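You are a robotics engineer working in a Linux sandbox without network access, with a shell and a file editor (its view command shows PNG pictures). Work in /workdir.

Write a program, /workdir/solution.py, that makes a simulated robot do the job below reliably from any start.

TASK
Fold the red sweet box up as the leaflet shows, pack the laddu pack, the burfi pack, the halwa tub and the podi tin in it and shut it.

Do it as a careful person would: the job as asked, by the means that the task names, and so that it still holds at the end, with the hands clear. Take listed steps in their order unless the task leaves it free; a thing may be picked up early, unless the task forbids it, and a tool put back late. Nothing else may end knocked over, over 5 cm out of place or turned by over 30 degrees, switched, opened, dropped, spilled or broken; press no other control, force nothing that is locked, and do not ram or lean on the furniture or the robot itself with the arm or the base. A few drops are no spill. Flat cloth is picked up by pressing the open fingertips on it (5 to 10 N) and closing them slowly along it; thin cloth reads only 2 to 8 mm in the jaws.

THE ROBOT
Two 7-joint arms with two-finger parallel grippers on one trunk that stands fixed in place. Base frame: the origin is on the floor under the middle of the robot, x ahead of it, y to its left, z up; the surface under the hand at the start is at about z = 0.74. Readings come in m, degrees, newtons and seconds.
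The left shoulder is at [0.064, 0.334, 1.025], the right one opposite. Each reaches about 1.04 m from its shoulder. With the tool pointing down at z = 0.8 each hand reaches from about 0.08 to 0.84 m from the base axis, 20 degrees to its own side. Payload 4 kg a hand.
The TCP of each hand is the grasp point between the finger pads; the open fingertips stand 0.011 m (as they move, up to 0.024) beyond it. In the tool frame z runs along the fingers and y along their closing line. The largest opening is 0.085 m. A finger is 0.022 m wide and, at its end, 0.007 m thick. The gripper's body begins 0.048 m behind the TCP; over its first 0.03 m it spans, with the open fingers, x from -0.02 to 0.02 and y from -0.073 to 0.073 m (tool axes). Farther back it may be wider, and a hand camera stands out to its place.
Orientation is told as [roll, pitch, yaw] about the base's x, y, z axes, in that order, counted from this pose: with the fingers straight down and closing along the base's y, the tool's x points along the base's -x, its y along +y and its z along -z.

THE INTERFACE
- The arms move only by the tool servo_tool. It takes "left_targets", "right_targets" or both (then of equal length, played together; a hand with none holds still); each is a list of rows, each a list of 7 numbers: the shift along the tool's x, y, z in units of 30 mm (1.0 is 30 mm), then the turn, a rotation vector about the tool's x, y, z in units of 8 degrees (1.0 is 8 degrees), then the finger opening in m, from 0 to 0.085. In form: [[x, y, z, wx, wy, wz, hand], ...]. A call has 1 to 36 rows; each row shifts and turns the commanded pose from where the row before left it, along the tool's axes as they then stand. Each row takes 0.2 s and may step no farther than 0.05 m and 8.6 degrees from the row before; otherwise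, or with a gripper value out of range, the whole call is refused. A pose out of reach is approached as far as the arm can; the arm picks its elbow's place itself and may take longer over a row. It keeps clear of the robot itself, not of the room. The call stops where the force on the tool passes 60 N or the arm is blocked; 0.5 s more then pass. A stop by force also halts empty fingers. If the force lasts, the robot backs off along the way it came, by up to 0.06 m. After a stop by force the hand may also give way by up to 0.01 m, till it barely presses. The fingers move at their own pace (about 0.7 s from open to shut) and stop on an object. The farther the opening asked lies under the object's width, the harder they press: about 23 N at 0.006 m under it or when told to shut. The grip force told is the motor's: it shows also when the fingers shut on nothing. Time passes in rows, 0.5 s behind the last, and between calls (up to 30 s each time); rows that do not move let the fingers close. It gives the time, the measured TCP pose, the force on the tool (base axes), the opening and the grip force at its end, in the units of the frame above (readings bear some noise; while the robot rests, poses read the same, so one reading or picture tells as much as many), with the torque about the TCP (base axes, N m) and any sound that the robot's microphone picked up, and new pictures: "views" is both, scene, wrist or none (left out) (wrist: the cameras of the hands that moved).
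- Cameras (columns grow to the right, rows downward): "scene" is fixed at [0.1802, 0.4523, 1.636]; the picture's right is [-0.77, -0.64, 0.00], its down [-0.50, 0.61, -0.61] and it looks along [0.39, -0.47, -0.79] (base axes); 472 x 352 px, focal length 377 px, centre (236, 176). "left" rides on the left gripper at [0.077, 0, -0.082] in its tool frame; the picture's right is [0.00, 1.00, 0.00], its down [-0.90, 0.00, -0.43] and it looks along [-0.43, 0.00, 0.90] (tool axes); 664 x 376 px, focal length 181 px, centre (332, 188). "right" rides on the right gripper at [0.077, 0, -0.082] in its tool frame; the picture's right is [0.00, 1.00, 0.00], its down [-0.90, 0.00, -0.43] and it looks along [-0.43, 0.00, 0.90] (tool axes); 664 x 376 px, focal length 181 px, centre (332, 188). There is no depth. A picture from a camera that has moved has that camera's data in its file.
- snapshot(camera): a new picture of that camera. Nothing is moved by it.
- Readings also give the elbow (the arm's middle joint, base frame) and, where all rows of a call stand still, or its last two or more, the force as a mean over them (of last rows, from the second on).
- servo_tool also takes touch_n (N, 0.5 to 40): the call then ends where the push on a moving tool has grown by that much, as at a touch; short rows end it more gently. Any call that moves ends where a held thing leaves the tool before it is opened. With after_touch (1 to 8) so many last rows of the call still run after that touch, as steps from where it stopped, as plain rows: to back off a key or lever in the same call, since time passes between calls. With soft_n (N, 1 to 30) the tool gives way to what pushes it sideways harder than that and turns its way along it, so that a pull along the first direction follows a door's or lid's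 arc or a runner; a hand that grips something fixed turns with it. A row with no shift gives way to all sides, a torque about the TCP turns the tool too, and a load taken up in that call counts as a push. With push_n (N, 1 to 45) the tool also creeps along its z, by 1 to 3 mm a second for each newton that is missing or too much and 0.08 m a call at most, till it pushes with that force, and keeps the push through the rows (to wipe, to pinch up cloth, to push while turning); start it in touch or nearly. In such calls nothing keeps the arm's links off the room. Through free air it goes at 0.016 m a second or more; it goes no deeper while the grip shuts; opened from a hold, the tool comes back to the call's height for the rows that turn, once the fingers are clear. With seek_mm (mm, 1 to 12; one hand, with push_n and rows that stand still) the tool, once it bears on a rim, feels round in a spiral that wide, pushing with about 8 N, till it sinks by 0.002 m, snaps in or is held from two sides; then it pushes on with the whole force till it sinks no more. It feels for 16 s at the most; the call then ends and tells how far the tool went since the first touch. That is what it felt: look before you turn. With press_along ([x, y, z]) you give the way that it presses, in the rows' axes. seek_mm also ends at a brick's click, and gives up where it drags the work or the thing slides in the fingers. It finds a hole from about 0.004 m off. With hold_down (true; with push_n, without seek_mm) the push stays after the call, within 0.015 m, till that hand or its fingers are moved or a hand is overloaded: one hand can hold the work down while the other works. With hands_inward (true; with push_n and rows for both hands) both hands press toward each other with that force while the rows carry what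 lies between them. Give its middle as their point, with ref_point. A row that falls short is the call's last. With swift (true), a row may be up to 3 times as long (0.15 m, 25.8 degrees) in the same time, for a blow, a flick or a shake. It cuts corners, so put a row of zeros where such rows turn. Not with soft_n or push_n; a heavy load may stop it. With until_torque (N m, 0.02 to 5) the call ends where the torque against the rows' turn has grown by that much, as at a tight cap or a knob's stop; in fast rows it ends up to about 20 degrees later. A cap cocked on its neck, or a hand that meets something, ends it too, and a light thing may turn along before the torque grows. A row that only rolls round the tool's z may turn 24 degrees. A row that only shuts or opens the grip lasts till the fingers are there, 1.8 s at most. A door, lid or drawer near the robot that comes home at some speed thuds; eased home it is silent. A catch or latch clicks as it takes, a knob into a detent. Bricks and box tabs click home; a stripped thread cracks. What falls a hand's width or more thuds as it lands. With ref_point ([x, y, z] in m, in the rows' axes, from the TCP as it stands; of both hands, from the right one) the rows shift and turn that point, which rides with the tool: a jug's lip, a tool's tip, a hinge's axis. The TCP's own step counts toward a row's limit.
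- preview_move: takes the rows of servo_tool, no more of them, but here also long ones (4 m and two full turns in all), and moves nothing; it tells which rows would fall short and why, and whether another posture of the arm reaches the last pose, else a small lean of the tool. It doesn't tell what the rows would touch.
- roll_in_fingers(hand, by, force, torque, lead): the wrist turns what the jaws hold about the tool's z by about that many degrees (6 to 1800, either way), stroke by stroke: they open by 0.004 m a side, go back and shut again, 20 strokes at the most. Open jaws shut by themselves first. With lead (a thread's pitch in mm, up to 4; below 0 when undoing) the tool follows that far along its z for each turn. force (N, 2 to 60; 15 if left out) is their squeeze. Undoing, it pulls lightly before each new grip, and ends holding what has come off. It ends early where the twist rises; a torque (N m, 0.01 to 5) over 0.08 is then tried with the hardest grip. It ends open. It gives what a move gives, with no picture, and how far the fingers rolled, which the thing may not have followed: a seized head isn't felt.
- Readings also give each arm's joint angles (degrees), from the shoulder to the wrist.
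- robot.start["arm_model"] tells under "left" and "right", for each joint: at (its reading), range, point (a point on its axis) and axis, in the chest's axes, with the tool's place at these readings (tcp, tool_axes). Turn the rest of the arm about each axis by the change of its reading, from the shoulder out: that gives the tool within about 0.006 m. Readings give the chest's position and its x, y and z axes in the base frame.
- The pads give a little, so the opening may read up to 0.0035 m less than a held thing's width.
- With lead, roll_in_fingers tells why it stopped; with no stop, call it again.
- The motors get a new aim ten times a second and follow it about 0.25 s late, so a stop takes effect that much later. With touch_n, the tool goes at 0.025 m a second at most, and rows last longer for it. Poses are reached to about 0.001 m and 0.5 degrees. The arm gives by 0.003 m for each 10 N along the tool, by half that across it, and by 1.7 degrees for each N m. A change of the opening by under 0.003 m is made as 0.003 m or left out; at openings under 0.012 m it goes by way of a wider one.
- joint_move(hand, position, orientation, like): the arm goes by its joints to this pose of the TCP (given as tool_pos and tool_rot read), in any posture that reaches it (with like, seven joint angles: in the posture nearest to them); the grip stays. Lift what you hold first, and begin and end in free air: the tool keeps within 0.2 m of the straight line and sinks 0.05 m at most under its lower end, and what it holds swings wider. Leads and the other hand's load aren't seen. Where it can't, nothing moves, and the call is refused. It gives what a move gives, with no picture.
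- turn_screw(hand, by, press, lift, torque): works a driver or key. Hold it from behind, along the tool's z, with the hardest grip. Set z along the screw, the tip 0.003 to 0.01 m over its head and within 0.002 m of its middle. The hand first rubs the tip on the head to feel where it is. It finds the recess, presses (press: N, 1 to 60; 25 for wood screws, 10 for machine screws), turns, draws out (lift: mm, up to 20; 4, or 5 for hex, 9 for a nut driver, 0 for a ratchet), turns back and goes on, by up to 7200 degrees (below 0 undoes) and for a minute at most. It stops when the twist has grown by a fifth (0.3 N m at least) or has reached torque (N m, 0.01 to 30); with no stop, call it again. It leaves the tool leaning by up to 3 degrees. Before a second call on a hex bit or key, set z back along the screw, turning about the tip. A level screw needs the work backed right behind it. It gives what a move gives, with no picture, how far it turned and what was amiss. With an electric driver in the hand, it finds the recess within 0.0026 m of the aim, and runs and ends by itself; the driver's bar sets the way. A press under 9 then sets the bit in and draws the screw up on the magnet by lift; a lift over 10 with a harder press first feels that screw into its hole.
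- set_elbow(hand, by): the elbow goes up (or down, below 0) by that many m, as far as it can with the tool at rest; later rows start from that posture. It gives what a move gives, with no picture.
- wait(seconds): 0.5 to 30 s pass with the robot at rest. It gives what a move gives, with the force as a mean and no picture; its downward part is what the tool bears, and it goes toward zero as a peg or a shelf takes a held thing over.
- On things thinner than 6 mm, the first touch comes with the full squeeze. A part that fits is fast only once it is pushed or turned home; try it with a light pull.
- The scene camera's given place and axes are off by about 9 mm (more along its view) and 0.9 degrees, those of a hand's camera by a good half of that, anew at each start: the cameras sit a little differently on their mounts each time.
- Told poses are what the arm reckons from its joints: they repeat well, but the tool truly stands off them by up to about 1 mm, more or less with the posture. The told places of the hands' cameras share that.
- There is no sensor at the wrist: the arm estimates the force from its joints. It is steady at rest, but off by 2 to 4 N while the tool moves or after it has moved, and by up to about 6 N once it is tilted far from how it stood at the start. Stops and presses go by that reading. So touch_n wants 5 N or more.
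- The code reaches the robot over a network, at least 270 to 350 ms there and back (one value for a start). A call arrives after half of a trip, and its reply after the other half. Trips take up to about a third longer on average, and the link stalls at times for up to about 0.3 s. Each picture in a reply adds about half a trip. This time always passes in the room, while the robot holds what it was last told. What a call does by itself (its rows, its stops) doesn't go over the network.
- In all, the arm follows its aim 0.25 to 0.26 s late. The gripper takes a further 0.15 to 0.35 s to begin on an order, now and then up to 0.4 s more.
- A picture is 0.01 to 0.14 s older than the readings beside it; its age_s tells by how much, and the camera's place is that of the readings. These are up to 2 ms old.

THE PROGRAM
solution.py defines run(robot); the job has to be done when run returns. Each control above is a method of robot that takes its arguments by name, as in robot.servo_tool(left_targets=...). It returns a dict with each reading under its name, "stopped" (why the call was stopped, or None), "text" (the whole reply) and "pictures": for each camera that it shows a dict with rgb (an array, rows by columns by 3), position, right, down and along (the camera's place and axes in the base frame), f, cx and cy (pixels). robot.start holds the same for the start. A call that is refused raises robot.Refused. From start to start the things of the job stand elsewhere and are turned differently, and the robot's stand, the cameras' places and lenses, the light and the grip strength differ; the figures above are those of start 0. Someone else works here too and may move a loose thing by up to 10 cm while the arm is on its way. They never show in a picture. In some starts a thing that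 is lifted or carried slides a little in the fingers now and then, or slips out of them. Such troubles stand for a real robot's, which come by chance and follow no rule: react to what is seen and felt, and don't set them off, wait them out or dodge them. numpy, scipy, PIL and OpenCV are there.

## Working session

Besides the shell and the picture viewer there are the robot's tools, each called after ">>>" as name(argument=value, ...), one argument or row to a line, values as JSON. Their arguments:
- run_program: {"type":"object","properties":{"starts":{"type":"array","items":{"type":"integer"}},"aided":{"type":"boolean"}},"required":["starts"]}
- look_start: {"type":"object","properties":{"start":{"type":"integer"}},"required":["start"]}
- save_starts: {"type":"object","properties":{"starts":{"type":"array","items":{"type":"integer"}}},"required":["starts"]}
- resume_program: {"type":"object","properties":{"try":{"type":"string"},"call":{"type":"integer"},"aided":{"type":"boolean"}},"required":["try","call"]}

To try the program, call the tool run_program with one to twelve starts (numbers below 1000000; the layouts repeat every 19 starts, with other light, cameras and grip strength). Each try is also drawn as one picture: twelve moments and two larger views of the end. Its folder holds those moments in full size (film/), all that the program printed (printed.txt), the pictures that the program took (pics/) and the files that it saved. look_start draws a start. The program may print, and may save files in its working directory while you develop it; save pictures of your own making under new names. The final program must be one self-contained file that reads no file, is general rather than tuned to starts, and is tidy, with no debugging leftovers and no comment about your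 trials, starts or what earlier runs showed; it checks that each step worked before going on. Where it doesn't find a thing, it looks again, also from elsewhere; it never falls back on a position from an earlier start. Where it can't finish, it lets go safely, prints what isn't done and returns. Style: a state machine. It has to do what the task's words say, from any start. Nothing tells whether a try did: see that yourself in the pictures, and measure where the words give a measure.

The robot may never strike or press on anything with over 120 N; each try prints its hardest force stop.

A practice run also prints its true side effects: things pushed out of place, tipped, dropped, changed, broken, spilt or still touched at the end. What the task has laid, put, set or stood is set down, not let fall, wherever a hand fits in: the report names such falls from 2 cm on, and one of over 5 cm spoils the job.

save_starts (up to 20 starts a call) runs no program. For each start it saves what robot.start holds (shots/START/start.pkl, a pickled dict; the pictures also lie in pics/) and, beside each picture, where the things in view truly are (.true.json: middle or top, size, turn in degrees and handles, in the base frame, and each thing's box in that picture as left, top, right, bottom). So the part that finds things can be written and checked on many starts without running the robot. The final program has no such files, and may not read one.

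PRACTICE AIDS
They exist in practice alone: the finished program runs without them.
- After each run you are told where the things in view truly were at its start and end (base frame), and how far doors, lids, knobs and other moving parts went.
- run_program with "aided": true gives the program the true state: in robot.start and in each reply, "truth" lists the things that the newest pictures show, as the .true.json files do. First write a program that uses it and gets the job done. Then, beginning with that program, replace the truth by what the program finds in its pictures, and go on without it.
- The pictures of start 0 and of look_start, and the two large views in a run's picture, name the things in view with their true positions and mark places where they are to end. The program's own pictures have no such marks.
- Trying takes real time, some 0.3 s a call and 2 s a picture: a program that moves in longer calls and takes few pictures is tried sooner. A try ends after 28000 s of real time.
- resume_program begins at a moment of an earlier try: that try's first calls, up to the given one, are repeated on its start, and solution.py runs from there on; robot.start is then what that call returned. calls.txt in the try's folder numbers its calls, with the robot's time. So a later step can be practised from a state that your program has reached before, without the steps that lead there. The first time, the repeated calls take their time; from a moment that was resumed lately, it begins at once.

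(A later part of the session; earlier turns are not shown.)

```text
truly, at the end (base frame, m): red sweet box middle [0.519, 0.081, 0.741], turned -94.0 degrees; laddu pack middle [0.416, -0.222, 0.758], turned -52.0 degrees; red sweet box inside top [0.523, 0.081, 0.743], turned -94.0 degrees; burfi pack middle [0.397, -0.343, 0.758], turned -52.0 degrees; halwa tub middle [0.47, -0.29, 0.758], turned -52.0 degrees; podi tin middle [0.343, -0.275, 0.758], turned -52.0 degrees; red sweet box tuck flap middle [0.613, 0.074, 0.931], turned to -5.7 degrees (shut 90.0, open 0.0); red sweet box lid middle [0.591, 0.076, 0.852], turned to -13.9 degrees (shut 90.0, open 0.0); red sweet box right lid wing middle [0.584, -0.031, 0.854], turned to 0.0 degrees (shut 90.0, open 0.0); red sweet box left lid wing middle [0.599, 0.183, 0.854], turned to -1.3 degrees (shut 90.0, open 0.0); red sweet box left inner wall middle [0.527, 0.201, 0.812], turned to 39.9 degrees (shut 90.0, open 0.0); red sweet box right wall top middle [0.512, -0.014, 0.796], turned to 91.3 degrees (shut 90.0, open 0.0); red sweet box left wall top middle [0.528, 0.215, 0.787], turned to 34.9 degrees (shut 90.0, open 0.0); red sweet box right inner wall middle [0.512, -0.01, 0.769], turned to 87.9 degrees (shut 90.0, open 0.0); red sweet box right outer wall middle [0.512, -0.017, 0.769], turned to 89.5 degrees (shut 90.0, open 0.0); red sweet box front wall middle [0.461, 0.085, 0.769], turned to 91.1 degrees (shut 90.0, open 0.0)
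truly, parts that move: red sweet box right outer wall turns from 90 (shut) to 0 (open) degrees: -0 at the start, -0 to 91.6 on the way, 89.5 at the end; red sweet box right wall top turns from 90 (shut) to 0 (open) degrees: 0 at the start, 0 to 94.2 on the way, 91.3 at the end; red sweet box right back ear turns from 90 (shut) to 0 (open) degrees: 0 at the start, -7.2 to 148.9 on the way, 89.5 at the end; red sweet box right front ear turns from 90 (shut) to 0 (open) degrees: -0 at the start, -9.3 to 145.8 on the way, 89.5 at the end; red sweet box back wall turns from 90 (shut) to 0 (open) degrees: -0 at the start, -0 to 140.6 on the way, 90.2 at the end; red sweet box right inner wall turns from 90 (shut) to 0 (open) degrees: 0 at the start, 0 to 123.8 on the way, 87.9 at the end; red sweet box front wall turns from 90 (shut) to 0 (open) degrees: 0 at the start, 0 to 139.1 on the way, 91.1 at the end; red sweet box right lid wing turns from 90 (shut) to 0 (open) degrees: 0 at the start, 0 to 0 on the way, 0 at the end
Setback in 'roll the left wall over and latch it': FAULT latch left.
Setback in 'roll the left wall over and latch it': the left hand was stopped: stopped in row 6 (left hand): the force on the tool passed its limit at 66 N (the readings a
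Setback in 'roll the left wall over and latch it': the doubled wall is not between the fingers.
Setback in 'roll the left wall over and latch it': the doubled wall is not between the fingers.
Setback in 'roll the left wall over and latch it': the doubled wall is not between the fingers.
Setback in 'roll the left wall over and latch it': the doubled wall is not between the fingers.
Giving up: could not roll the left wall over and latch it. Not done: roll the left wall over and latch it, fold the right wing in, fold the left wing in, fold the tuck fl
wall 1252 s, calls 501

start 41: the program ran to its end; ended at 1728 s after 653 calls; force stops 1, the hardest at 61 N; side effects: none; picture: runs/056_start41/film.png
truly, at the start (base frame, m): red sweet box middle [0.393, 0.126, 0.741], turned -54.0 degrees; laddu pack middle [0.379, -0.251, 0.758], turned 134.0 degrees; red sweet box inside top [0.396, 0.129, 0.743], turned -54.0 degrees; burfi pack middle [0.385, -0.128, 0.758], turned 134.0 degrees; halwa tub middle [0.319, -0.189, 0.758], turned 134.0 degrees; podi tin middle [0.446, -0.191, 0.758], turned 134.0 degrees; draining board middle [0.382, -0.19, 0.744], turned 134.0 degrees; red sweet box back wall middle [0.463, 0.178, 0.741], turned to -0.0 degrees (shut 90.0, open 0.0); red sweet box right inner wall middle [0.504, -0.024, 0.741], turned to 0.0 degrees (shut 90.0, open 0.0); red sweet box right back ear middle [0.533, 0.08, 0.741], turned to 0.0 degrees (shut 90.0, open 0.0); red sweet box right outer wall middle [0.468, 0.025, 0.741], turned to -0.0 degrees (shut 90.0, open 0.0); red sweet box lid middle [0.531, 0.228, 0.741], turned to -0.0 degrees (shut 90.0, open 0.0); red sweet box front wall middle [0.324, 0.075, 0.741], turned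 to 0.0 degrees (shut 90.0, open 0.0); red sweet box right wall top middle [0.486, 0.0, 0.741], turned to 0.0 degrees (shut 90.0, open 0.0); red sweet box left back ear middle [0.39, 0.274, 0.741], turned to 0.0 degrees (shut 90.0, open 0.0); red sweet box left outer wall middle [0.318, 0.228, 0.741], turned to -0.0 degrees (shut 90.0, open 0.0)
truly, at the end (base frame, m): red sweet box inside top [0.442, 0.09, 0.743], turned -90.0 degrees; red sweet box lid middle [0.439, 0.091, 0.794], turned to 91.5 degrees (shut 90.0, open 0.0); red sweet box right wall top middle [0.438, -0.005, 0.797], turned to 89.9 degrees (shut 90.0, open 0.0); red sweet box left wall top middle [0.439, 0.186, 0.796], turned to 94.0 degrees (shut 90.0, open 0.0); red sweet box right lid wing middle [0.438, 0.003, 0.774], turned to 89.1 degrees (shut 90.0, open 0.0); red sweet box right inner wall middle [0.438, -0.001, 0.769], turned to 89.4 degrees (shut 90.0, open 0.0); red sweet box back wall middle [0.497, 0.09, 0.769], turned to 90.8 degrees (shut 90.0, open 0.0); red sweet box right outer wall middle [0.438, -0.008, 0.769], turned to 89.5 degrees (shut 90.0, open 0.0); red sweet box left lid wing middle [0.439, 0.178, 0.774], turned to 89.7 degrees (shut 90.0, open 0.0); red sweet box left outer wall middle [0.439, 0.189, 0.769], turned to 89.6 degrees (shut 90.0, open 0.0); red sweet box left inner wall middle [0.439, 0.182, 0.769], turned to 86.3 degrees (shut 90.0, open 0.0); red sweet box front wall middle [0.379, 0.091, 0.769], turned to 89.4 degrees (shut 90.0, open 0.0); red sweet box tuck flap middle [0.382, 0.091, 0.768], turned to 88.0 degrees (shut 90.0, open 0.0); draining board middle [0.382, -0.19, 0.744], turned 134.0 degrees; sweet box leaflet middle [0.801, 0.146, 0.873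], turned -103.0 degrees
truly, parts that move: red sweet box back wall turns from 90 (shut) to 0 (open) degrees: -0 at the start, -0 to 140.3 on the way, 90.8 at the end; red sweet box right inner wall turns from 90 (shut) to 0 (open) degrees: 0 at the start, 0 to 122.8 on the way, 89.4 at the end; red sweet box right back ear turns from 90 (shut) to 0 (open) degrees: 0 at the start, -0.9 to 148.3 on the way, 89.5 at the end; red sweet box right outer wall turns from 90 (shut) to 0 (open) degrees: -0 at the start, -0 to 90.5 on the way, 89.5 at the end; red sweet box lid turns from 90 (shut) to 0 (open) degrees: -0 at the start, -46.8 to 91.5 on the way, 91.5 at the end; red sweet box front wall turns from 90 (shut) to 0 (open) degrees: 0 at the start, 0 to 138.4 on the way, 89.4 at the end; red sweet box right wall top turns from 90 (shut) to 0 (open) degrees: 0 at the start, 0 to 94 on the way, 89.9 at the end; red sweet box left back ear turns from 90 (shut) to 0 (open) degrees: 0 at the start, -11.8 to 149.1 on the way, 89.5 at the end
Setback in 'roll the left wall over and latch it': FAULT latch left.
Setback in 'roll the left wall over and latch it': the left hand was stopped: stopped in row 5 (left hand): the force on the tool passed its limit at 61 N (the readings a
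Setback in 'roll the left wall over and latch it': the doubled wall is not between the fingers.
Setback in 'shut the lid': FAULT shut late.
The box is folded, packed and shut.
wall 1719 s, calls 653

start 42: the program ran to its end; ended at 894 s after 322 calls; force stops 0; side effects: none; picture: runs/056_start42/film.png
truly, at the start (base frame, m): red sweet box middle [0.417, 0.227, 0.741], turned -71.0 degrees; laddu pack middle [0.396, -0.13, 0.758], turned 14.0 degrees; red sweet box inside top [0.42, 0.229, 0.743], turned -71.0 degrees; burfi pack middle [0.499, -0.197, 0.758], turned 14.0 degrees; halwa tub middle [0.48, -0.109, 0.758], turned 14.0 degrees; podi tin middle [0.415, -0.218, 0.758], turned 14.0 degrees; red sweet box right back ear middle [0.536, 0.14, 0.741], turned to 0.0 degrees (shut 90.0, open 0.0); red sweet box back wall middle [0.499, 0.255, 0.741], turned to -0.0 degrees (shut 90.0, open 0.0); red sweet box right outer wall middle [0.457, 0.108, 0.741], turned to -0.0 degrees (shut 90.0, open 0.0); red sweet box right lid wing middle [0.615, 0.182, 0.741], turned to 0.0 degrees (shut 90.0, open 0.0); red sweet box right wall top middle [0.467, 0.079, 0.741], turned to 0.0 degrees (shut 90.0, open 0.0); red sweet box lid middle [0.579, 0.283, 0.741], turned to -0.0 degrees (shut 90.0, open 0.0); red sweet box right inner wall middle [0.477, 0.05, 0.741], turned to 0.0 degrees (shut 90.0, open 0.0); draining board middle [0.448, -0.164, 0.744], turned 14.0 degrees; red sweet box right front ear middle [0.375, 0.085, 0.741], turned to -0.0 degrees (shut 90.0, open 0.0); red sweet box front wall middle [0.335, 0.2, 0.741], turned to 0.0 degrees (shut 90.0, open 0.0)
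truly, at the end (base frame, m): red sweet box middle [0.462, 0.22, 0.742], turned -97.0 degrees; laddu pack middle [0.396, -0.13, 0.758], turned 14.0 degrees; red sweet box inside top [0.466, 0.219, 0.743], turned -97.0 degrees; burfi pack middle [0.499, -0.197, 0.758], turned 14.0 degrees; halwa tub middle [0.48, -0.109, 0.758], turned 14.0 degrees; podi tin middle [0.415, -0.218, 0.758], turned 14.0 degrees; red sweet box right inner wall middle [0.447, 0.089, 0.819], turned to -43.4 degrees (shut 90.0, open 0.0); red sweet box right wall top middle [0.449, 0.11, 0.799], turned to 3.5 degrees (shut 90.0, open 0.0); red sweet box left front ear middle [0.413, 0.33, 0.777], turned to 69.1 degrees (shut 90.0, open 0.0); red sweet box right front ear middle [0.391, 0.135, 0.778], turned to 95.2 degrees (shut 90.0, open 0.0); red sweet box front wall middle [0.384, 0.229, 0.76], turned to 43.4 degrees (shut 90.0, open 0.0); red sweet box left back ear middle [0.541, 0.315, 0.776], turned to 70.1 degrees (shut 90.0, open 0.0); red sweet box right outer wall middle [0.45, 0.116, 0.769], turned to 78.4 degrees (shut 90.0, open 0.0); red sweet box right back ear middle [0.517, 0.121, 0.777], turned to 97.7 degrees (shut 90.0, open 0.0); draining board middle [0.448, -0.164, 0.744], turned 14.0 degrees; red sweet box back wall middle [0.544, 0.21, 0.757], turned to 33.5 degrees (shut 90.0, open 0.0)
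truly, parts that move: red sweet box right back ear turns from 90 (shut) to 0 (open) degrees: 0 at the start, -0.8 to 158 on the way, 97.7 at the end; red sweet box back wall turns from 90 (shut) to 0 (open) degrees: -0 at the start, -0 to 139 on the way, 33.5 at the end; red sweet box right outer wall turns from 90 (shut) to 0 (open) degrees: -0 at the start, -0 to 135.5 on the way, 78.4 at the end; red sweet box right lid wing turns from 90 (shut) to 0 (open) degrees: 0 at the start, 0 to 0 on the way, 0 at the end; red sweet box right wall top turns from 90 (shut) to 0 (open) degrees: 0 at the start, 0 to 19.9 on the way, 3.5 at the end; red sweet box lid turns from 90 (shut) to 0 (open) degrees: -0 at the start, -45.8 to 78 on the way, -9.4 at the end; red sweet box right inner wall turns from 90 (shut) to 0 (open) degrees: 0 at the start, -98.2 to 92.8 on the way, -43.4 at the end; red sweet box right front ear turns from 90 (shut) to 0 (open) degrees: -0 at the start, -8.3 to 160 on the way, 95.2 at the end
Setback in 'roll the right wall over and latch it': FAULT latch right.
Setback in 'roll the right wall over and latch it': the doubled wall is not between the fingers.
Giving up: the box is not to be seen. Not done: roll the right wall over and latch it, roll the left wall over and latch it, fold the right wing in, fold the left wing in
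wall 792 s, calls 322

start 45: the program ran to its end; ended at 966 s after 338 calls; force stops 0; side effects: none; picture: runs/056_start45/film.png
truly, at the start (base frame, m): red sweet box middle [0.464, 0.239, 0.741], turned -41.0 degrees; laddu pack middle [0.477, -0.157, 0.758], turned 40.0 degrees; red sweet box inside top [0.467, 0.242, 0.743], turned -41.0 degrees; burfi pack middle [0.6, -0.172, 0.758], turned 40.0 degrees; halwa tub middle [0.544, -0.101, 0.758], turned 40.0 degrees; podi tin middle [0.533, -0.228, 0.758], turned 40.0 degrees; red sweet box right outer wall middle [0.56, 0.158, 0.741], turned to -0.0 degrees (shut 90.0, open 0.0); draining board middle [0.538, -0.164, 0.744], turned 40.0 degrees; red sweet box right wall top middle [0.583, 0.138, 0.741], turned to 0.0 degrees (shut 90.0, open 0.0); red sweet box right front ear middle [0.501, 0.096, 0.741], turned to -0.0 degrees (shut 90.0, open 0.0); red sweet box front wall middle [0.408, 0.174, 0.741], turned to 0.0 degrees (shut 90.0, open 0.0); red sweet box right back ear middle [0.611, 0.226, 0.741], turned to 0.0 degrees (shut 90.0, open 0.0); red sweet box right inner wall middle [0.607, 0.118, 0.741], turned to 0.0 degrees (shut 90.0, open 0.0); red sweet box back wall middle [0.521, 0.305, 0.741], turned to -0.0 degrees (shut 90.0, open 0.0); red sweet box right lid wing middle [0.658, 0.301, 0.741], turned to 0.0 degrees (shut 90.0, open 0.0); red sweet box lid middle [0.576, 0.37, 0.741], turned to -0.0 degrees (shut 90.0, open 0.0)
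truly, at the end (base frame, m): red sweet box middle [0.471, 0.234, 0.741], turned -102.0 degrees; laddu pack middle [0.477, -0.157, 0.758], turned 40.0 degrees; red sweet box inside top [0.475, 0.234, 0.743], turned -102.0 degrees; burfi pack middle [0.6, -0.172, 0.758], turned 40.0 degrees; halwa tub middle [0.544, -0.101, 0.758], turned 40.0 degrees; podi tin middle [0.533, -0.228, 0.758], turned 40.0 degrees; red sweet box right inner wall middle [0.445, 0.106, 0.818], turned to -70.8 degrees (shut 90.0, open 0.0); red sweet box right wall top middle [0.449, 0.126, 0.798], turned to 32.7 degrees (shut 90.0, open 0.0); red sweet box right front ear middle [0.399, 0.154, 0.778], turned to 94.4 degrees (shut 90.0, open 0.0); red sweet box right outer wall middle [0.45, 0.132, 0.768], turned to 75.9 degrees (shut 90.0, open 0.0); red sweet box right back ear middle [0.511, 0.131, 0.778], turned to 93.6 degrees (shut 90.0, open 0.0); red sweet box right lid wing middle [0.594, 0.1, 0.812], turned to 0.0 degrees (shut 90.0, open 0.0); red sweet box front wall middle [0.397, 0.25, 0.763], turned to 52.1 degrees (shut 90.0, open 0.0); red sweet box lid middle [0.615, 0.205, 0.811], turned to -9.1 degrees (shut 90.0, open 0.0); red sweet box back wall middle [0.549, 0.218, 0.76], turned to 43.2 degrees (shut 90.0, open 0.0); red sweet box left front ear middle [0.437, 0.347, 0.777], turned to 70.3 degrees (shut 90.0, open 0.0)
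truly, parts that move: red sweet box right outer wall turns from 90 (shut) to 0 (open) degrees: -0 at the start, -0 to 131 on the way, 75.9 at the end; red sweet box right wall top turns from 90 (shut) to 0 (open) degrees: 0 at the start, -4.9 to 63.7 on the way, 32.7 at the end; red sweet box right front ear turns from 90 (shut) to 0 (open) degrees: -0 at the start, -9.2 to 157.5 on the way, 94.4 at the end; red sweet box front wall turns from 90 (shut) to 0 (open) degrees: 0 at the start, 0 to 139.1 on the way, 52.1 at the end; red sweet box right back ear turns from 90 (shut) to 0 (open) degrees: 0 at the start, -0.8 to 156.5 on the way, 93.6 at the end; red sweet box right inner wall turns from 90 (shut) to 0 (open) degrees: 0 at the start, -140 to 100 on the way, -70.8 at the end; red sweet box back wall turns from 90 (shut) to 0 (open) degrees: -0 at the start, -0 to 139.7 on the way, 43.2 at the end; red sweet box right lid wing turns from 90 (shut) to 0 (open) degrees: 0 at the start, 0 to 0 on the way, 0 at the end
Setback in 'roll the right wall over and latch it': FAULT latch right.
Setback in 'roll the right wall over and latch it': the doubled wall is not between the fingers.
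Giving up: the left hand was stopped: stopped in row 2 (right hand): the arm was blocked (hand on the other arm); the commanded pose is now the measured one. Not done: ro
wall 863 s, calls 338

start 47: the program ran to its end; ended at 1741 s after 602 calls; force stops 1, the hardest at 69 N; side effects: none; picture: runs/056_start47/film.png
truly, at the start (base frame, m): red sweet box middle [0.449, 0.177, 0.741], turned -102.0 degrees; laddu pack middle [0.349, -0.216, 0.758], turned 48.0 degrees; red sweet box inside top [0.453, 0.177, 0.743], turned -102.0 degrees; burfi pack middle [0.473, -0.214, 0.758], turned 48.0 degrees; halwa tub middle [0.408, -0.151, 0.758], turned 48.0 degrees; podi tin middle [0.414, -0.279, 0.758], turned 48.0 degrees; red sweet box back wall middle [0.534, 0.16, 0.741], turned to -0.0 degrees (shut 90.0, open 0.0); red sweet box lid middle [0.617, 0.142, 0.741], turned to -0.0 degrees (shut 90.0, open 0.0); red sweet box right back ear middle [0.507, 0.042, 0.741], turned to 0.0 degrees (shut 90.0, open 0.0); red sweet box left back ear middle [0.557, 0.278, 0.741], turned to 0.0 degrees (shut 90.0, open 0.0); red sweet box right lid wing middle [0.596, 0.037, 0.741], turned to 0.0 degrees (shut 90.0, open 0.0); red sweet box right outer wall middle [0.423, 0.054, 0.741], turned to -0.0 degrees (shut 90.0, open 0.0); red sweet box left lid wing middle [0.64, 0.247, 0.741], turned to 0.0 degrees (shut 90.0, open 0.0); red sweet box left outer wall middle [0.475, 0.301, 0.741], turned to -0.0 degrees (shut 90.0, open 0.0); draining board middle [0.411, -0.215, 0.744], turned 48.0 degrees; red sweet box right wall top middle [0.417, 0.024, 0.741], turned to 0.0 degrees (shut 90.0, open 0.0)
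truly, at the end (base frame, m): red sweet box middle [0.524, 0.069, 0.741], turned -98.0 degrees; laddu pack middle [0.349, -0.216, 0.758], turned 48.0 degrees; red sweet box inside top [0.528, 0.069, 0.743], turned -98.0 degrees; burfi pack middle [0.473, -0.214, 0.758], turned 48.0 degrees; halwa tub middle [0.408, -0.151, 0.758], turned 48.0 degrees; podi tin middle [0.414, -0.279, 0.758], turned 48.0 degrees; red sweet box tuck flap middle [0.604, 0.059, 0.933], turned to -4.1 degrees (shut 90.0, open 0.0); red sweet box lid middle [0.591, 0.06, 0.853], turned to -8.3 degrees (shut 90.0, open 0.0); red sweet box right lid wing middle [0.577, -0.046, 0.855], turned to 0.0 degrees (shut 90.0, open 0.0); red sweet box left lid wing middle [0.605, 0.166, 0.855], turned to -0.9 degrees (shut 90.0, open 0.0); red sweet box right wall top middle [0.511, -0.025, 0.797], turned to 89.7 degrees (shut 90.0, open 0.0); red sweet box left inner wall middle [0.543, 0.215, 0.789], turned to 5.3 degrees (shut 90.0, open 0.0); red sweet box right inner wall middle [0.512, -0.021, 0.77], turned to 89.5 degrees (shut 90.0, open 0.0); red sweet box right outer wall middle [0.511, -0.028, 0.769], turned to 89.5 degrees (shut 90.0, open 0.0); red sweet box front wall middle [0.466, 0.077, 0.769], turned to 91.2 degrees (shut 90.0, open 0.0); red sweet box back wall middle [0.582, 0.061, 0.769], turned to 89.8 degrees (shut 90.0, open 0.0)
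truly, parts that move: red sweet box back wall turns from 90 (shut) to 0 (open) degrees: -0 at the start, -0 to 139.9 on the way, 89.8 at the end; red sweet box lid turns from 90 (shut) to 0 (open) degrees: -0 at the start, -46.8 to 79.1 on the way, -8.3 at the end; red sweet box right back ear turns from 90 (shut) to 0 (open) degrees: 0 at the start, -0.9 to 149.6 on the way, 89.5 at the end; red sweet box left back ear turns from 90 (shut) to 0 (open) degrees: 0 at the start, -10.9 to 164.7 on the way, 98.1 at the end; red sweet box right lid wing turns from 90 (shut) to 0 (open) degrees: 0 at the start, 0 to 0 on the way, 0 at the end; red sweet box right outer wall turns from 90 (shut) to 0 (open) degrees: -0 at the start, -0 to 92.1 on the way, 89.5 at the end; red sweet box left lid wing turns from 90 (shut) to 0 (open) degrees: 0 at the start, -1.2 to 0 on the way, -0.9 at the end; red sweet box left outer wall turns from 90 (shut) to 0 (open) degrees: -0 at the start, -0 to 90.6 on the way, 11.4 at the end
Setback in 'roll the left wall over and latch it': the box has been moved.
Setback in 'roll the left wall over and latch it': FAULT latch left.
Setback in 'roll the left wall over and latch it': the left hand was stopped: stopped in row 6 (left hand): the force on the tool passed its limit at 69 N (the readings a
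Setback in 'roll the left wall over and latch it': the doubled wall is not between the fingers.
Setback in 'roll the left wall over and latch it': the box has been moved.
Setback in 'roll the left wall over and latch it': the box has been moved.
Giving up: could not roll the left wall over and latch it. Not done: roll the left wall over and latch it, fold the right wing in, fold the left wing in, fold the tuck fl
wall 1644 s, calls 602

start 49: the program ran to its end; ended at 789 s after 293 calls; force stops 0; side effects: none; picture: runs/056_start49/film.png
truly, at the start (base frame, m): red sweet box middle [0.343, 0.21, 0.741], turned -92.0 degrees; laddu pack middle [0.409, -0.184, 0.758], turned 101.0 degrees; red sweet box inside top [0.347, 0.209, 0.743], turned -92.0 degrees; burfi pack middle [0.481, -0.084, 0.758], turned 101.0 degrees; halwa tub middle [0.392, -0.098, 0.758], turned 101.0 degrees; podi tin middle [0.498, -0.169, 0.758], turned 101.0 degrees; draining board middle [0.445, -0.134, 0.744], turned 101.0 degrees; red sweet box lid middle [0.514, 0.203, 0.741], turned to -0.0 degrees (shut 90.0, open 0.0); red sweet box back wall middle [0.43, 0.206, 0.741], turned to -0.0 degrees (shut 90.0, open 0.0); red sweet box left lid wing middle [0.52, 0.31, 0.741], turned to 0.0 degrees (shut 90.0, open 0.0); red sweet box left back ear middle [0.433, 0.327, 0.741], turned to 0.0 degrees (shut 90.0, open 0.0); red sweet box tuck flap middle [0.596, 0.2, 0.741], turned to -0.0 degrees (shut 90.0, open 0.0); red sweet box right lid wing middle [0.512, 0.096, 0.741], turned to 0.0 degrees (shut 90.0, open 0.0); red sweet box left outer wall middle [0.348, 0.335, 0.741], turned to -0.0 degrees (shut 90.0, open 0.0); red sweet box right back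 ear middle [0.424, 0.085, 0.741], turned to 0.0 degrees (shut 90.0, open 0.0); red sweet box left wall top middle [0.349, 0.366, 0.741], turned to 0.0 degrees (shut 90.0, open 0.0)
truly, at the end (base frame, m): red sweet box middle [0.463, 0.227, 0.742], turned -101.0 degrees; red sweet box inside top [0.467, 0.227, 0.743], turned -101.0 degrees; burfi pack middle [0.481, -0.084, 0.758], turned 101.0 degrees; halwa tub middle [0.392, -0.098, 0.758], turned 101.0 degrees; podi tin middle [0.498, -0.169, 0.758], turned 101.0 degrees; red sweet box right inner wall middle [0.444, 0.135, 0.818], turned to -83.7 degrees (shut 90.0, open 0.0); red sweet box right wall top middle [0.448, 0.152, 0.796], turned to 20.0 degrees (shut 90.0, open 0.0); red sweet box right outer wall middle [0.445, 0.14, 0.768], turned to 110.0 degrees (shut 90.0, open 0.0); red sweet box right back ear middle [0.518, 0.108, 0.771], turned to 64.7 degrees (shut 90.0, open 0.0); red sweet box right front ear middle [0.366, 0.14, 0.771], turned to 67.1 degrees (shut 90.0, open 0.0); red sweet box back wall middle [0.547, 0.21, 0.749], turned to 16.0 degrees (shut 90.0, open 0.0); red sweet box front wall middle [0.379, 0.244, 0.749], turned to 15.1 degrees (shut 90.0, open 0.0); red sweet box lid middle [0.623, 0.195, 0.782], turned to 9.9 degrees (shut 90.0, open 0.0); red sweet box left front ear middle [0.407, 0.344, 0.772], turned to 70.5 degrees (shut 90.0, open 0.0); red sweet box left back ear middle [0.559, 0.313, 0.772], turned to 70.9 degrees (shut 90.0, open 0.0); red sweet box right lid wing middle [0.603, 0.09, 0.782], turned to 0.0 degrees (shut 90.0, open 0.0)
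truly, parts that move: red sweet box lid turns from 90 (shut) to 0 (open) degrees: -0 at the start, -47.2 to 78.7 on the way, 9.9 at the end; red sweet box back wall turns from 90 (shut) to 0 (open) degrees: -0 at the start, -0 to 140.3 on the way, 16 at the end; red sweet box left lid wing turns from 90 (shut) to 0 (open) degrees: 0 at the start, 0 to 0 on the way, 0 at the end; red sweet box left back ear turns from 90 (shut) to 0 (open) degrees: 0 at the start, -11.8 to 149.5 on the way, 70.9 at the end; red sweet box tuck flap turns from 90 (shut) to 0 (open) degrees: -0 at the start, -19.6 to 8.7 on the way, -2 at the end; red sweet box right lid wing turns from 90 (shut) to 0 (open) degrees: 0 at the start, 0 to 0 on the way, 0 at the end; red sweet box left outer wall turns from 90 (shut) to 0 (open) degrees: -0 at the start, -0 to 5.4 on the way, 0.1 at the end; red sweet box right back ear turns from 90 (shut) to 0 (open) degrees: 0 at the start, -0.7 to 159.2 on the way, 64.7 at the end
Setback in 'roll the right wall over and latch it': FAULT latch right.
Setback in 'roll the right wall over and latch it': the doubled wall is not between the fingers.
Giving up: the left hand cannot reach. Not done: roll the right wall over and latch it, roll the left wall over and latch it, fold the right wing in, fold the left wing i
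wall 805 s, calls 293

start 55: the program ran to its end; ended at 1561 s after 550 calls; force stops 2, the hardest at 62 N; side effects: none; picture: runs/056_start55/film.png
truly, at the start (base frame, m): red sweet box middle [0.485, 0.288, 0.741], turned -163.0 degrees; laddu pack middle [0.382, -0.116, 0.758], turned 42.0 degrees; red sweet box inside top [0.487, 0.284, 0.743], turned -163.0 degrees; burfi pack middle [0.505, -0.127, 0.758], turned 42.0 degrees; halwa tub middle [0.447, -0.058, 0.758], turned 42.0 degrees; podi tin middle [0.44, -0.185, 0.758], turned 42.0 degrees; draining board middle [0.444, -0.122, 0.744], turned 42.0 degrees; red sweet box front wall middle [0.46, 0.37, 0.741], turned to 0.0 degrees (shut 90.0, open 0.0); red sweet box right outer wall middle [0.365, 0.251, 0.741], turned to -0.0 degrees (shut 90.0, open 0.0); red sweet box right front ear middle [0.345, 0.334, 0.741], turned to -0.0 degrees (shut 90.0, open 0.0); red sweet box tuck flap middle [0.56, 0.046, 0.741], turned to -0.0 degrees (shut 90.0, open 0.0); red sweet box back wall middle [0.511, 0.205, 0.741], turned to -0.0 degrees (shut 90.0, open 0.0); red sweet box right wall top middle [0.336, 0.242, 0.741], turned to 0.0 degrees (shut 90.0, open 0.0); red sweet box right back ear middle [0.395, 0.171, 0.741], turned to 0.0 degrees (shut 90.0, open 0.0); red sweet box left outer wall middle [0.606, 0.325, 0.741], turned to -0.0 degrees (shut 90.0, open 0.0); red sweet box right inner wall middle [0.307, 0.233, 0.741], turned to 0.0 degrees (shut 90.0, open 0.0)
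truly, at the end (base frame, m): red sweet box middle [0.53, 0.125, 0.741], turned -94.0 degrees; laddu pack middle [0.382, -0.116, 0.758], turned 42.0 degrees; red sweet box inside top [0.534, 0.124, 0.743], turned -94.0 degrees; burfi pack middle [0.505, -0.127, 0.758], turned 42.0 degrees; halwa tub middle [0.447, -0.058, 0.758], turned 42.0 degrees; podi tin middle [0.44, -0.185, 0.758], turned 42.0 degrees; red sweet box tuck flap middle [0.62, 0.118, 0.932], turned to -5.1 degrees (shut 90.0, open 0.0); red sweet box lid middle [0.601, 0.119, 0.853], turned to -11.7 degrees (shut 90.0, open 0.0); red sweet box left lid wing middle [0.61, 0.226, 0.854], turned to -1.4 degrees (shut 90.0, open 0.0); red sweet box right lid wing middle [0.594, 0.013, 0.854], turned to 0.0 degrees (shut 90.0, open 0.0); red sweet box left inner wall middle [0.539, 0.245, 0.814], turned to -49.4 degrees (shut 90.0, open 0.0); red sweet box right wall top middle [0.523, 0.03, 0.797], turned to 90.2 degrees (shut 90.0, open 0.0); red sweet box left wall top middle [0.54, 0.254, 0.786], turned to 101.9 degrees (shut 90.0, open 0.0); red sweet box front wall middle [0.47, 0.129, 0.769], turned to 88.4 degrees (shut 90.0, open 0.0); red sweet box right inner wall middle [0.523, 0.034, 0.769], turned to 89.0 degrees (shut 90.0, open 0.0); red sweet box right outer wall middle [0.523, 0.026, 0.769], turned to 89.5 degrees (shut 90.0, open 0.0)
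truly, parts that move: red sweet box front wall turns from 90 (shut) to 0 (open) degrees: 0 at the start, 0 to 137.7 on the way, 88.4 at the end; red sweet box right outer wall turns from 90 (shut) to 0 (open) degrees: -0 at the start, -0 to 90.7 on the way, 89.5 at the end; red sweet box right front ear turns from 90 (shut) to 0 (open) degrees: -0 at the start, -6.5 to 147.1 on the way, 89.5 at the end; red sweet box tuck flap turns from 90 (shut) to 0 (open) degrees: -0 at the start, -19.6 to 7.6 on the way, -5.1 at the end; red sweet box back wall turns from 90 (shut) to 0 (open) degrees: -0 at the start, -0 to 139.5 on the way, 89.6 at the end; red sweet box right wall top turns from 90 (shut) to 0 (open) degrees: 0 at the start, 0 to 94 on the way, 90.2 at the end; red sweet box right back ear turns from 90 (shut) to 0 (open) degrees: 0 at the start, -0.9 to 148.2 on the way, 89.5 at the end; red sweet box left outer wall turns from 90 (shut) to 0 (open) degrees: -0 at the start, -0 to 90.2 on the way, 50.7 at the end
Setback in 'roll the left wall over and latch it': FAULT latch left.
Setback in 'roll the left wall over and latch it': the doubled wall is not between the fingers.
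Setback in 'roll the left wall over and latch it': the left hand was stopped: stopped in row 4 (left hand): the force on the tool passed its limit at 62 N (the readings a
Setback in 'roll the left wall over and latch it': the doubled wall is not between the fingers.
Setback in 'roll the left wall over and latch it': the left hand was stopped: stopped in row 5 (left hand): the force on the tool passed its limit at 62 N (the readings a
Setback in 'roll the left wall over and latch it': the doubled wall is not between the fingers.
Giving up: could not roll the left wall over and latch it. Not done: roll the left wall over and latch it, fold the right wing in, fold the left wing in, fold the tuck fl
wall 1529 s, calls 550

start 53: the program ran to its end; ended at 1752 s after 681 calls; force stops 1, the hardest at 72 N; side effects: none; picture: runs/056_start53/film.png
truly, at the start (base frame, m): red sweet box middle [0.354, 0.097, 0.741], turned -103.0 degrees; laddu pack middle [0.3, -0.333, 0.758], turned 46.0 degrees; red sweet box inside top [0.358, 0.096, 0.743], turned -103.0 degrees; burfi pack middle [0.423, -0.335, 0.758], turned 46.0 degrees; halwa tub middle [0.36, -0.27, 0.758], turned 46.0 degrees; podi tin middle [0.363, -0.397, 0.758], turned 46.0 degrees; red sweet box right back ear middle [0.41, -0.04, 0.741], turned to 0.0 degrees (shut 90.0, open 0.0); red sweet box right outer wall middle [0.326, -0.026, 0.741], turned to -0.0 degrees (shut 90.0, open 0.0); red sweet box right wall top middle [0.319, -0.056, 0.741], turned to 0.0 degrees (shut 90.0, open 0.0); red sweet box back wall middle [0.439, 0.077, 0.741], turned to -0.0 degrees (shut 90.0, open 0.0); red sweet box right inner wall middle [0.312, -0.086, 0.741], turned to 0.0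 degrees (shut 90.0, open 0.0); red sweet box right front ear middle [0.244, -0.002, 0.741], turned to -0.0 degrees (shut 90.0, open 0.0); red sweet box right lid wing middle [0.498, -0.047, 0.741], turned to 0.0 degrees (shut 90.0, open 0.0); red sweet box front wall middle [0.27, 0.116, 0.741], turned to 0.0 degrees (shut 90.0, open 0.0); red sweet box lid middle [0.521, 0.058, 0.741], turned to -0.0 degrees (shut 90.0, open 0.0); red sweet box left back ear middle [0.465, 0.195, 0.741], turned to 0.0 degrees (shut 90.0, open 0.0)
truly, at the end (base frame, m): red sweet box inside top [0.442, 0.089, 0.743], turned -91.0 degrees; red sweet box lid middle [0.438, 0.089, 0.794], turned to 91.4 degrees (shut 90.0, open 0.0); red sweet box right wall top middle [0.436, -0.006, 0.797], turned to 89.7 degrees (shut 90.0, open 0.0); red sweet box left wall top middle [0.439, 0.185, 0.796], turned to 93.9 degrees (shut 90.0, open 0.0); red sweet box right lid wing middle [0.436, 0.002, 0.774], turned to 88.9 degrees (shut 90.0, open 0.0); red sweet box right inner wall middle [0.436, -0.002, 0.77], turned to 89.6 degrees (shut 90.0, open 0.0); red sweet box back wall middle [0.496, 0.089, 0.769], turned to 90.9 degrees (shut 90.0, open 0.0); red sweet box right outer wall middle [0.436, -0.009, 0.769], turned to 89.5 degrees (shut 90.0, open 0.0); red sweet box left lid wing middle [0.439, 0.177, 0.774], turned to 88.4 degrees (shut 90.0, open 0.0); red sweet box left outer wall middle [0.439, 0.188, 0.769], turned to 89.5 degrees (shut 90.0, open 0.0); red sweet box left inner wall middle [0.439, 0.181, 0.769], turned to 86.3 degrees (shut 90.0, open 0.0); red sweet box front wall middle [0.378, 0.09, 0.769], turned to 89.4 degrees (shut 90.0, open 0.0); red sweet box tuck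 flap middle [0.381, 0.09, 0.768], turned to 88.1 degrees (shut 90.0, open 0.0); sweet box leaflet middle [0.746, 0.078, 0.873], turned -97.0 degrees
truly, parts that move: red sweet box right back ear turns from 90 (shut) to 0 (open) degrees: 0 at the start, -7.9 to 147.5 on the way, 89.5 at the end; red sweet box right outer wall turns from 90 (shut) to 0 (open) degrees: -0 at the start, -0 to 90.8 on the way, 89.5 at the end; red sweet box right wall top turns from 90 (shut) to 0 (open) degrees: 0 at the start, 0 to 94.3 on the way, 89.7 at the end; red sweet box back wall turns from 90 (shut) to 0 (open) degrees: -0 at the start, -0 to 140.9 on the way, 90.9 at the end; red sweet box right inner wall turns from 90 (shut) to 0 (open) degrees: 0 at the start, 0 to 122.9 on the way, 89.6 at the end; red sweet box right front ear turns from 90 (shut) to 0 (open) degrees: -0 at the start, -7.8 to 145.5 on the way, 89.5 at the end; red sweet box right lid wing turns from 90 (shut) to 0 (open) degrees: 0 at the start, 0 to 151.1 on the way, 88.9 at the end; red sweet box front wall turns from 90 (shut) to 0 (open) degrees: 0 at the start, 0 to 138.4 on the way, 89.4 at the end
Setback in 'roll the left wall over and latch it': FAULT latch left.
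Setback in 'roll the left wall over and latch it': the left hand was stopped: stopped in row 6 (left hand): the force on the tool passed its limit at 72 N (the readings a
Setback in 'roll the left wall over and latch it': the doubled wall is not between the fingers.
Setback in 'shut the lid': FAULT shut late.
The box is folded, packed and shut.
wall 1864 s, calls 681
```

```bash
cd /workdir; for s in 38 42 39 41 55; do echo == $s; grep -A12 -m1 "FAULT latch" runs/056_start$s/trace.txt | cut -c1-200; done; echo; grep -A14 "roll the left" runs/054_start12/trace.txt | head -20; ls runs/056_start38 runs/056_start38/film
```

```text
== 38
Setback in 'roll the right wall over and latch it': FAULT latch right.
#298 772s roll the right wall over: RO=51 RT=4 RI=46 
Setback in 'roll the right wall over and latch it': the doubled wall is not between the fingers.
      VISION RO 61/74 RI 24/-71
#333 868s roll the right wall over: x=474 y=143 yaw=-10 front=64 back=53 LFE=70 LBE=82 RFE=95 RBE=95 RO=74 RT=35 RI=-71 
      VISION RI 3/-71
#353 908s move the box: front=58 back=50 
      VISION RI -3/-71
#373 946s move the box:  
      VISION RI -3/-71
#392 982s move the box:  
      VISION RI -3/-71
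#411 1017s move the box:  
== 42
Setback in 'roll the right wall over and latch it': FAULT latch right.
#271 730s roll the right wall over: y=209 front=72 RO=48 RT=8 RI=47 
Setback in 'roll the right wall over and latch it': the doubled wall is not between the fingers.
      measure failed [302, 305, 306]
      REFUSED 307 joint_move it found no way there; nothing moved {'position': [0.44, 0.23, 1.03], 'orientation': [-3.45, -9.39, 20.28], 'like': [17.02, 5.61, 0.0, 103.95, 3.33, 60.93, 141.61]}
      measure failed [313, 314, 317, 318, 321, 322]
Giving up: the box is not to be seen. Not done: roll the right wall over and latch it, roll the left wall over and latch it, fold the right wing in, fold the left wing in, fold the tuck flap, pack the
wall 792 s, calls 322
== 39
Setback in 'roll the left wall over and latch it': FAULT latch left.
      VISION LI 50/20
#372 1003s roll the left wall over : LO=50 LT=32 LI=20 
Setback in 'roll the left wall over and latch it': the left hand was stopped: stopped in row 6 (left hand): the force on the tool passed its limit at 68 N (the readings are from after the stop); the c
      VISION LI 41/-32
#400 1086s roll the left wall over : LT=52 LI=-32 
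Setback in 'roll the left wall over and latch it': the doubled wall is not between the fingers.
      VISION LI 82/8
#427 1176s roll the left wall over : LT=67 LI=8 
Setback in 'roll the left wall over and latch it': the doubled wall is not between the fingers.
#453 1260s roll the left wall over : x=511 LT=22 LI=70 
#484 1354s roll the left wall over : LFE=90 LBE=90 LO=90 LT=93 LI=88 
#503 1390s move the box: x=436 RT=84 RI=95 
== 41
Setback in 'roll the left wall over and latch it': FAULT latch left.
#349 938s roll the left wall over : LO=50 LT=9 LI=43 
Setback in 'roll the left wall over and latch it': the left hand was stopped: stopped in row 5 (left hand): the force on the tool passed its limit at 61 N (the readings are from after the stop); the c
      VISION LI 23/-34
#377 1022s roll the left wall over : LO=61 LT=50 LI=-34 
Setback in 'roll the left wall over and latch it': the doubled wall is not between the fingers.
      VISION LI 80/20
#403 1110s roll the left wall over : LO=48 LT=64 LI=20 
#431 1198s roll the left wall over : x=511 LFE=90 LO=90 LT=94 LI=88 
#450 1234s move the box: x=437 RT=90 RI=89 
#472 1306s fold the right wing in: RW=89 
#494 1363s fold the left wing in: LW=90 
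#517 1421s fold the tuck flap: tuck=66 
== 55
Setback in 'roll the left wall over and latch it': FAULT latch left.
      VISION LI 50/8
#397 1116s roll the left wall over : LBE=84 LO=48 LT=44 LI=8 
Setback in 'roll the left wall over and latch it': the doubled wall is not between the fingers.
      VISION LI 59/-28
#424 1200s roll the left wall over : LO=39 LT=92 LI=-28 
Setback in 'roll the left wall over and latch it': the left hand was stopped: stopped in row 4 (left hand): the force on the tool passed its limit at 62 N (the readings are from after the stop); the c
      VISION LI 53/-41
#450 1278s roll the left wall over : x=528 LO=50 LI=-41 
Setback in 'roll the left wall over and latch it': the doubled wall is not between the fingers.
      VISION LI 71/-47
#477 1362s roll the left wall over : x=534 y=123 yaw=-3 LO=47 LT=102 LI=-47 
Setback in 'roll the left wall over and latch it': the left hand was stopped: stopped in row 5 (left hand): the force on the tool passed its limit at 62 N (the readings are from after the stop); the c

#340 918s roll the left wall over : LFE=90 LBE=90 LO=90 LT=70 LI=107 
      VISION LI 88/107
#360 954s move the box: x=440 RT=89 RI=90 
      VISION LI 88/106
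#382 1026s fold the right wing in: RW=89 
      VISION LI 88/106
#406 1086s fold the left wing in: LW=88 
      VISION tuck 115/66 LI 88/103
#428 1141s fold the tuck flap: tuck=66 LI=103 
      VISION tuck 115/66 LI 88/103
#452 1198s pack the laddu pack:  packed 1
      VISION tuck 113/66 LO 90/52 LI 88/63
#472 1237s pack the burfi pack: LFE=87 LO=52 LT=54 LI=63 packed 2
      VISION tuck 112/66 LO 90/50 LI 88/66
#496 1284s pack the halwa tub: LT=51 LI=66 packed 3
runs/056_start38:
calls.txt
data.pkl
film
film.png
log.txt
pics
printed.txt
solution.py
trace.txt

runs/056_start38/film:
00_0s.png
01_65s.png
02_117s.png
03_196s.png
04_314s.png
05_436s.png
06_678s.png
07_885s.png
08_1091s.png
09_1348s.png
10_1577s.png
11_1911s.png
```

```bash
cd /workdir; for s in 42 41; do echo == $s; grep -n -E "fold_side|== roll|let_go" runs/056_start$s/log.txt | grep -v snap | awk -v s=$s 'BEGIN{p=0} /== roll the (right|left)/{ if ((s==42 && $0~/right/)||(s==41 && $0~/left/)) p++} p>=1 && p<=2' | cut -d: -f2- | cut -c1-170 | sed 's/<fold_side//' | head -44; done
```

```text
== 42
== roll the right wall over and latch it
239 658 r stand_back [  -9.3 -164.7  240.2] g0.0 F [ 3  0 -1]  
240 660 l hover<alight<hold<hold_base [ -8.4  44.1 240.2] g0.0 F [1 0 0]  
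241 662 l hover<alight<hold<hold_base [-8.1 45.8 74.2] g0.0 F [ 1 -1  1]  
242 666 l feel<alight<hold<hold_base [-8.7 45.4  5.5] g0.0 F [1 0 2]  touch
243 668 l press<hold<hold_base [-8.6 45.6  4.9] g0.0 F [-5 -4 31]  
246 675 r roll_side [  -0.3 -230.4  240.5] g0.0 F [ 2  0 -1]  
247 677 r stand_at_edge<roll_side [  -0.6 -225.8   59.6] g0.0 F [ 3 -1 -1]  
248 678 r stand_at_edge<roll_side [  -0.5 -225.9    7.9] g0.0 F [1 0 0]  
249 680 r stand_at_edge<roll_side [  -0.5 -225.6    0.6] g0.0 F [ 3 -1  0]  touch
250 681 r stand_at_edge<roll_side [   0.2 -226.     0.8] g0.0 F [2 0 1]  
251 686 r roll_side [   0.9 -197.4   43. ] g0.0 F [ 2 -8  3]  
252 691 r roll_side [   0.9 -197.2   43.1] g0.0 F [ 2 -8  3]  
253 692 r roll_side [   0.  -212.7   35.3] g0.0 F [ 3 -1 -1]  
254 694 r roll_side [   0.5 -229.6    2.7] g0.0 F [ 2 -1 -1]  
255 700 r roll_side [ 10.7 -69.3  79.1] g0.0 F [ 3 -1  0]  
258 706 r roll_side [ 29.9 -86.9  55.7] g55.2 F [3 0 0]  
259 708 r withdraw<let_go [ 30.1 -86.4 240.9] g54.8 F [ 3 -1 -1]  
260 710 r _correct<withdraw<let_go [ 29.3 -87.5 238.9] g54.8 F [ 3 -1 -1]  
261 712 l withdraw<let_go [ -7.8  49.6 227.9] g0.0 F [1 0 1]  
262 713 l _correct<withdraw<let_go [ -7.7  45.6 239.8] g0.0 F [1 0 0]  
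== roll the right wall over and latch it
272 746 r stand_back [  -9.5 -164.9  239.9] g0.0 F [ 2 -1 -1]  
273 748 l hover<alight<hold<hold_base [ -8.1  44.7 240.7] g0.0 F [0 0 0]  
274 749 l hover<alight<hold<hold_base [-8.3 45.5 73.6] g0.0 F [2 0 1]  
275 751 l _correct<hover<alight<hold<hold_base [-8.2 45.1 75.5] g0.0 F [1 0 1]  
276 755 l feel<alight<hold<hold_base [-8.7 45.8  5.8] g0.0 F [1 0 1]  touch
277 757 l press<hold<hold_base [-8.4 45.5  5.1] g0.0 F [-5 -3 31]  
280 764 r push_side_upright [  -0.8 -200.8  227.9] g0.0 F [ 1 -1  0]  
281 765 r _correct<push_side_upright [   0.1 -199.1  236.5] g77.5 F [ 1 -2 -1]  
282 767 r push_side_upright [  30.1 -122.2  114.6] g85.2 F [ 3 -2  0]  
283 774 r push_side_upright [ 34.2 -82.3  64.1] g46.0 F [ 9 -4  8]  
284 777 r latch_side [ 50.2 -85.5  64.4] g37.9 F [  9 -11  30]  
285 779 l withdraw<pull_walls_upright<latch_side [-6.8 47.4 77. ] g0.0 F [ 1 -2  1]  
286 780 l _correct<withdraw<pull_walls_upright<latch_side [-7.7 45.6 89.3] g0.0 F [ 1 -1  0]  
287 782 l pull_walls_upright<latch_side [-0.7 98.  67.2] g85.2 F [ 1 -2  2]  
288 798 l pull_walls_upright<latch_side [10.2 97.1 51.9] g58.8 F [0 0 6]  stopped in row 14 (left hand): the held thing left the tool; the commanded pose is now
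289 800 l pull_walls_upright<latch_side [ 0.1 98.8 41.1] g60.7 F [1 0 8]  
290 802 r latch_side [ 43.5 -78.2  57. ] g37.2 F [ 0 -1 12]  
291 807 r latch_side [ 43.2 -81.8  48.7] g32.4 F [ 2  6 19]  
292 809 l withdraw<latch_side [ -0.1  98.7 148.2] g54.0 F [1 1 0]  
293 810 l _correct<withdraw<latch_side [  0.   98.2 148.9] g54.0 F [0 0 1]  
294 812 l withdraw<let_go [ -0.4  98.3 239.1] g54.0 F [1 1 1]  
295 814 r grip<withdraw<let_go [ 43.6 -92.8  38.7] g48.4 F [ 0 -2  7]  
== 41
== roll the left wall over and latch it
318 849 l _correct<stand_back [ -0.4 164.9 239.5] g0.0 F [1 0 0]  
319 862 r hover<alight<hold<hold_base [ -7.8 -45.  240.3] g0.0 F [ 1  0 -1]  
320 864 r hover<alight<hold<hold_base [ -7.4 -45.1  74.7] g0.0 F [-2  0  0]  
321 868 r feel<alight<hold<hold_base [ -8.8 -44.9   5.4] g0.0 F [-1  1  0]  touch
322 870 r press<hold<hold_base [ -8.5 -44.8   5. ] g0.0 F [-9 -3 29]  
325 877 l roll_side [ -0.2 230.5 240.9] g0.0 F [ 1 -1  0]  
326 879 l stand_at_edge<roll_side [ -0.7 226.   60.2] g0.0 F [ 2 -1  0]  
327 881 l stand_at_edge<roll_side [ -0.4 225.3   7.2] g0.0 F [ 1  0 -1]  
328 883 l stand_at_edge<roll_side [ -0.8 225.6   0.3] g0.0 F [3 1 0]  touch
329 884 l stand_at_edge<roll_side [  0.6 226.4   0. ] g0.0 F [1 0 1]  
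330 888 l roll_side [  0.  196.3  43.9] g0.0 F [-1  7  3]  
331 893 r roll_side [ -9.  -45.7   5. ] g0.0 F [-9 -3 30]  
332 894 l roll_side [  0.4 212.4  35.7] g0.0 F [2 0 0]  
333 896 l roll_side [ -0.2 229.2   3. ] g0.0 F [ 1  0 -1]  
334 902 l roll_side [11.4 69.9 79.3] g0.0 F [1 2 2]  
337 908 l roll_side [29.9 86.7 55.9] g54.8 F [0 0 2]  
338 911 l withdraw<let_go [ 31.1  86.1 239.4] g54.8 F [1 0 0]  
339 912 l _correct<withdraw<let_go [ 29.8  87.6 239.6] g54.8 F [1 0 0]  
340 915 r withdraw<let_go [ -8.9 -48.5 221.6] g0.0 F [ 0  0 -2]  
341 916 r _correct<withdraw<let_go [ -9.  -45.2 239.5] g0.0 F [-1  0 -1]  
== roll the left wall over and latch it
350 941 l _correct<stand_back [  0.5 165.4 240.1] g0.0 F [2 0 0]  
351 955 r hover<alight<hold<hold_base [ -7.9 -44.9 240.4] g0.0 F [-1  1 -1]  
352 956 r hover<alight<hold<hold_base [ -8.  -44.2  75.3] g0.0 F [0 2 0]  
353 960 r feel<alight<hold<hold_base [ -8.9 -45.1   5.6] g0.0 F [-2  0  1]  touch
354 963 r press<hold<hold_base [ -8.4 -44.9   4.9] g0.0 F [-10  -5  30]  
357 969 l push_side_upright [ -0.5 199.5 227.8] g0.0 F [ 1 -1 -1]  
358 972 l _correct<push_side_upright [  0.1 200.6 239.2] g84.8 F [ 1 -1  0]  
359 974 l push_side_upright [ 29.7 123.1 114.1] g84.8 F [1 2 0]  
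360 981 l push_side_upright [32.7 83.3 65.7] g46.4 F [ 6  2 17]  
361 984 l latch_side [49.7 77.8 71.5] g39.2 F [ 2  3 44]  
362 986 l latch_side [50.5 74.7 65.3] g36.8 F [ 6 -1 48]  
363 987 l latch_side [50.2 77.1 67.5] g34.4 F [-2  1 10]  stopped in row 5 (left hand): the force on the tool passed its limit at 61 N (the readings are from af
364 989 l grip<withdraw<let_go [51.  77.9 66.8] g51.2 F [-2  3 10]  
365 992 l withdraw<let_go [ 48.6  78.6 237. ] g50.4 F [0 1 0]  
366 993 l _correct<withdraw<let_go [ 50.4  76.5 239.8] g50.4 F [0 0 2]  
367 996 r withdraw<let_go [ -8.1 -45.5 237.8] g0.0 F [-1 -1  0]  
368 998 r _correct<withdraw<let_go [ -9.6 -45.3 241.3] g0.0 F [-2 -1 -1]  
369 999 r _correct<withdraw<let_go [ -9.2 -46.  240.6] g0.0 F [-2  0 -1]  
```

```bash
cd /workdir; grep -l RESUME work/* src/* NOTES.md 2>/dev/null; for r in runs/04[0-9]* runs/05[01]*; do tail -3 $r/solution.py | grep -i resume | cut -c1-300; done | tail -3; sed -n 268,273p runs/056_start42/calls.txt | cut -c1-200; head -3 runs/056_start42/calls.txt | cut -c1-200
```

```text
src/dev.py
TRUST, KEEP, STOP, RESUME = False, False, None, None
TRUST, KEEP, STOP, RESUME = False, False, None, None
TRUST, KEEP, STOP, RESUME = False, False, None, None
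268 728.6 s servo_tool
269 730.2 s joint_move
270 730.6 s snapshot
271 731.1 s snapshot
272 746.0 s joint_move
273 747.7 s joint_move
1 2.7 s joint_move
2 5.2 s servo_tool
3 19.0 s joint_move
```

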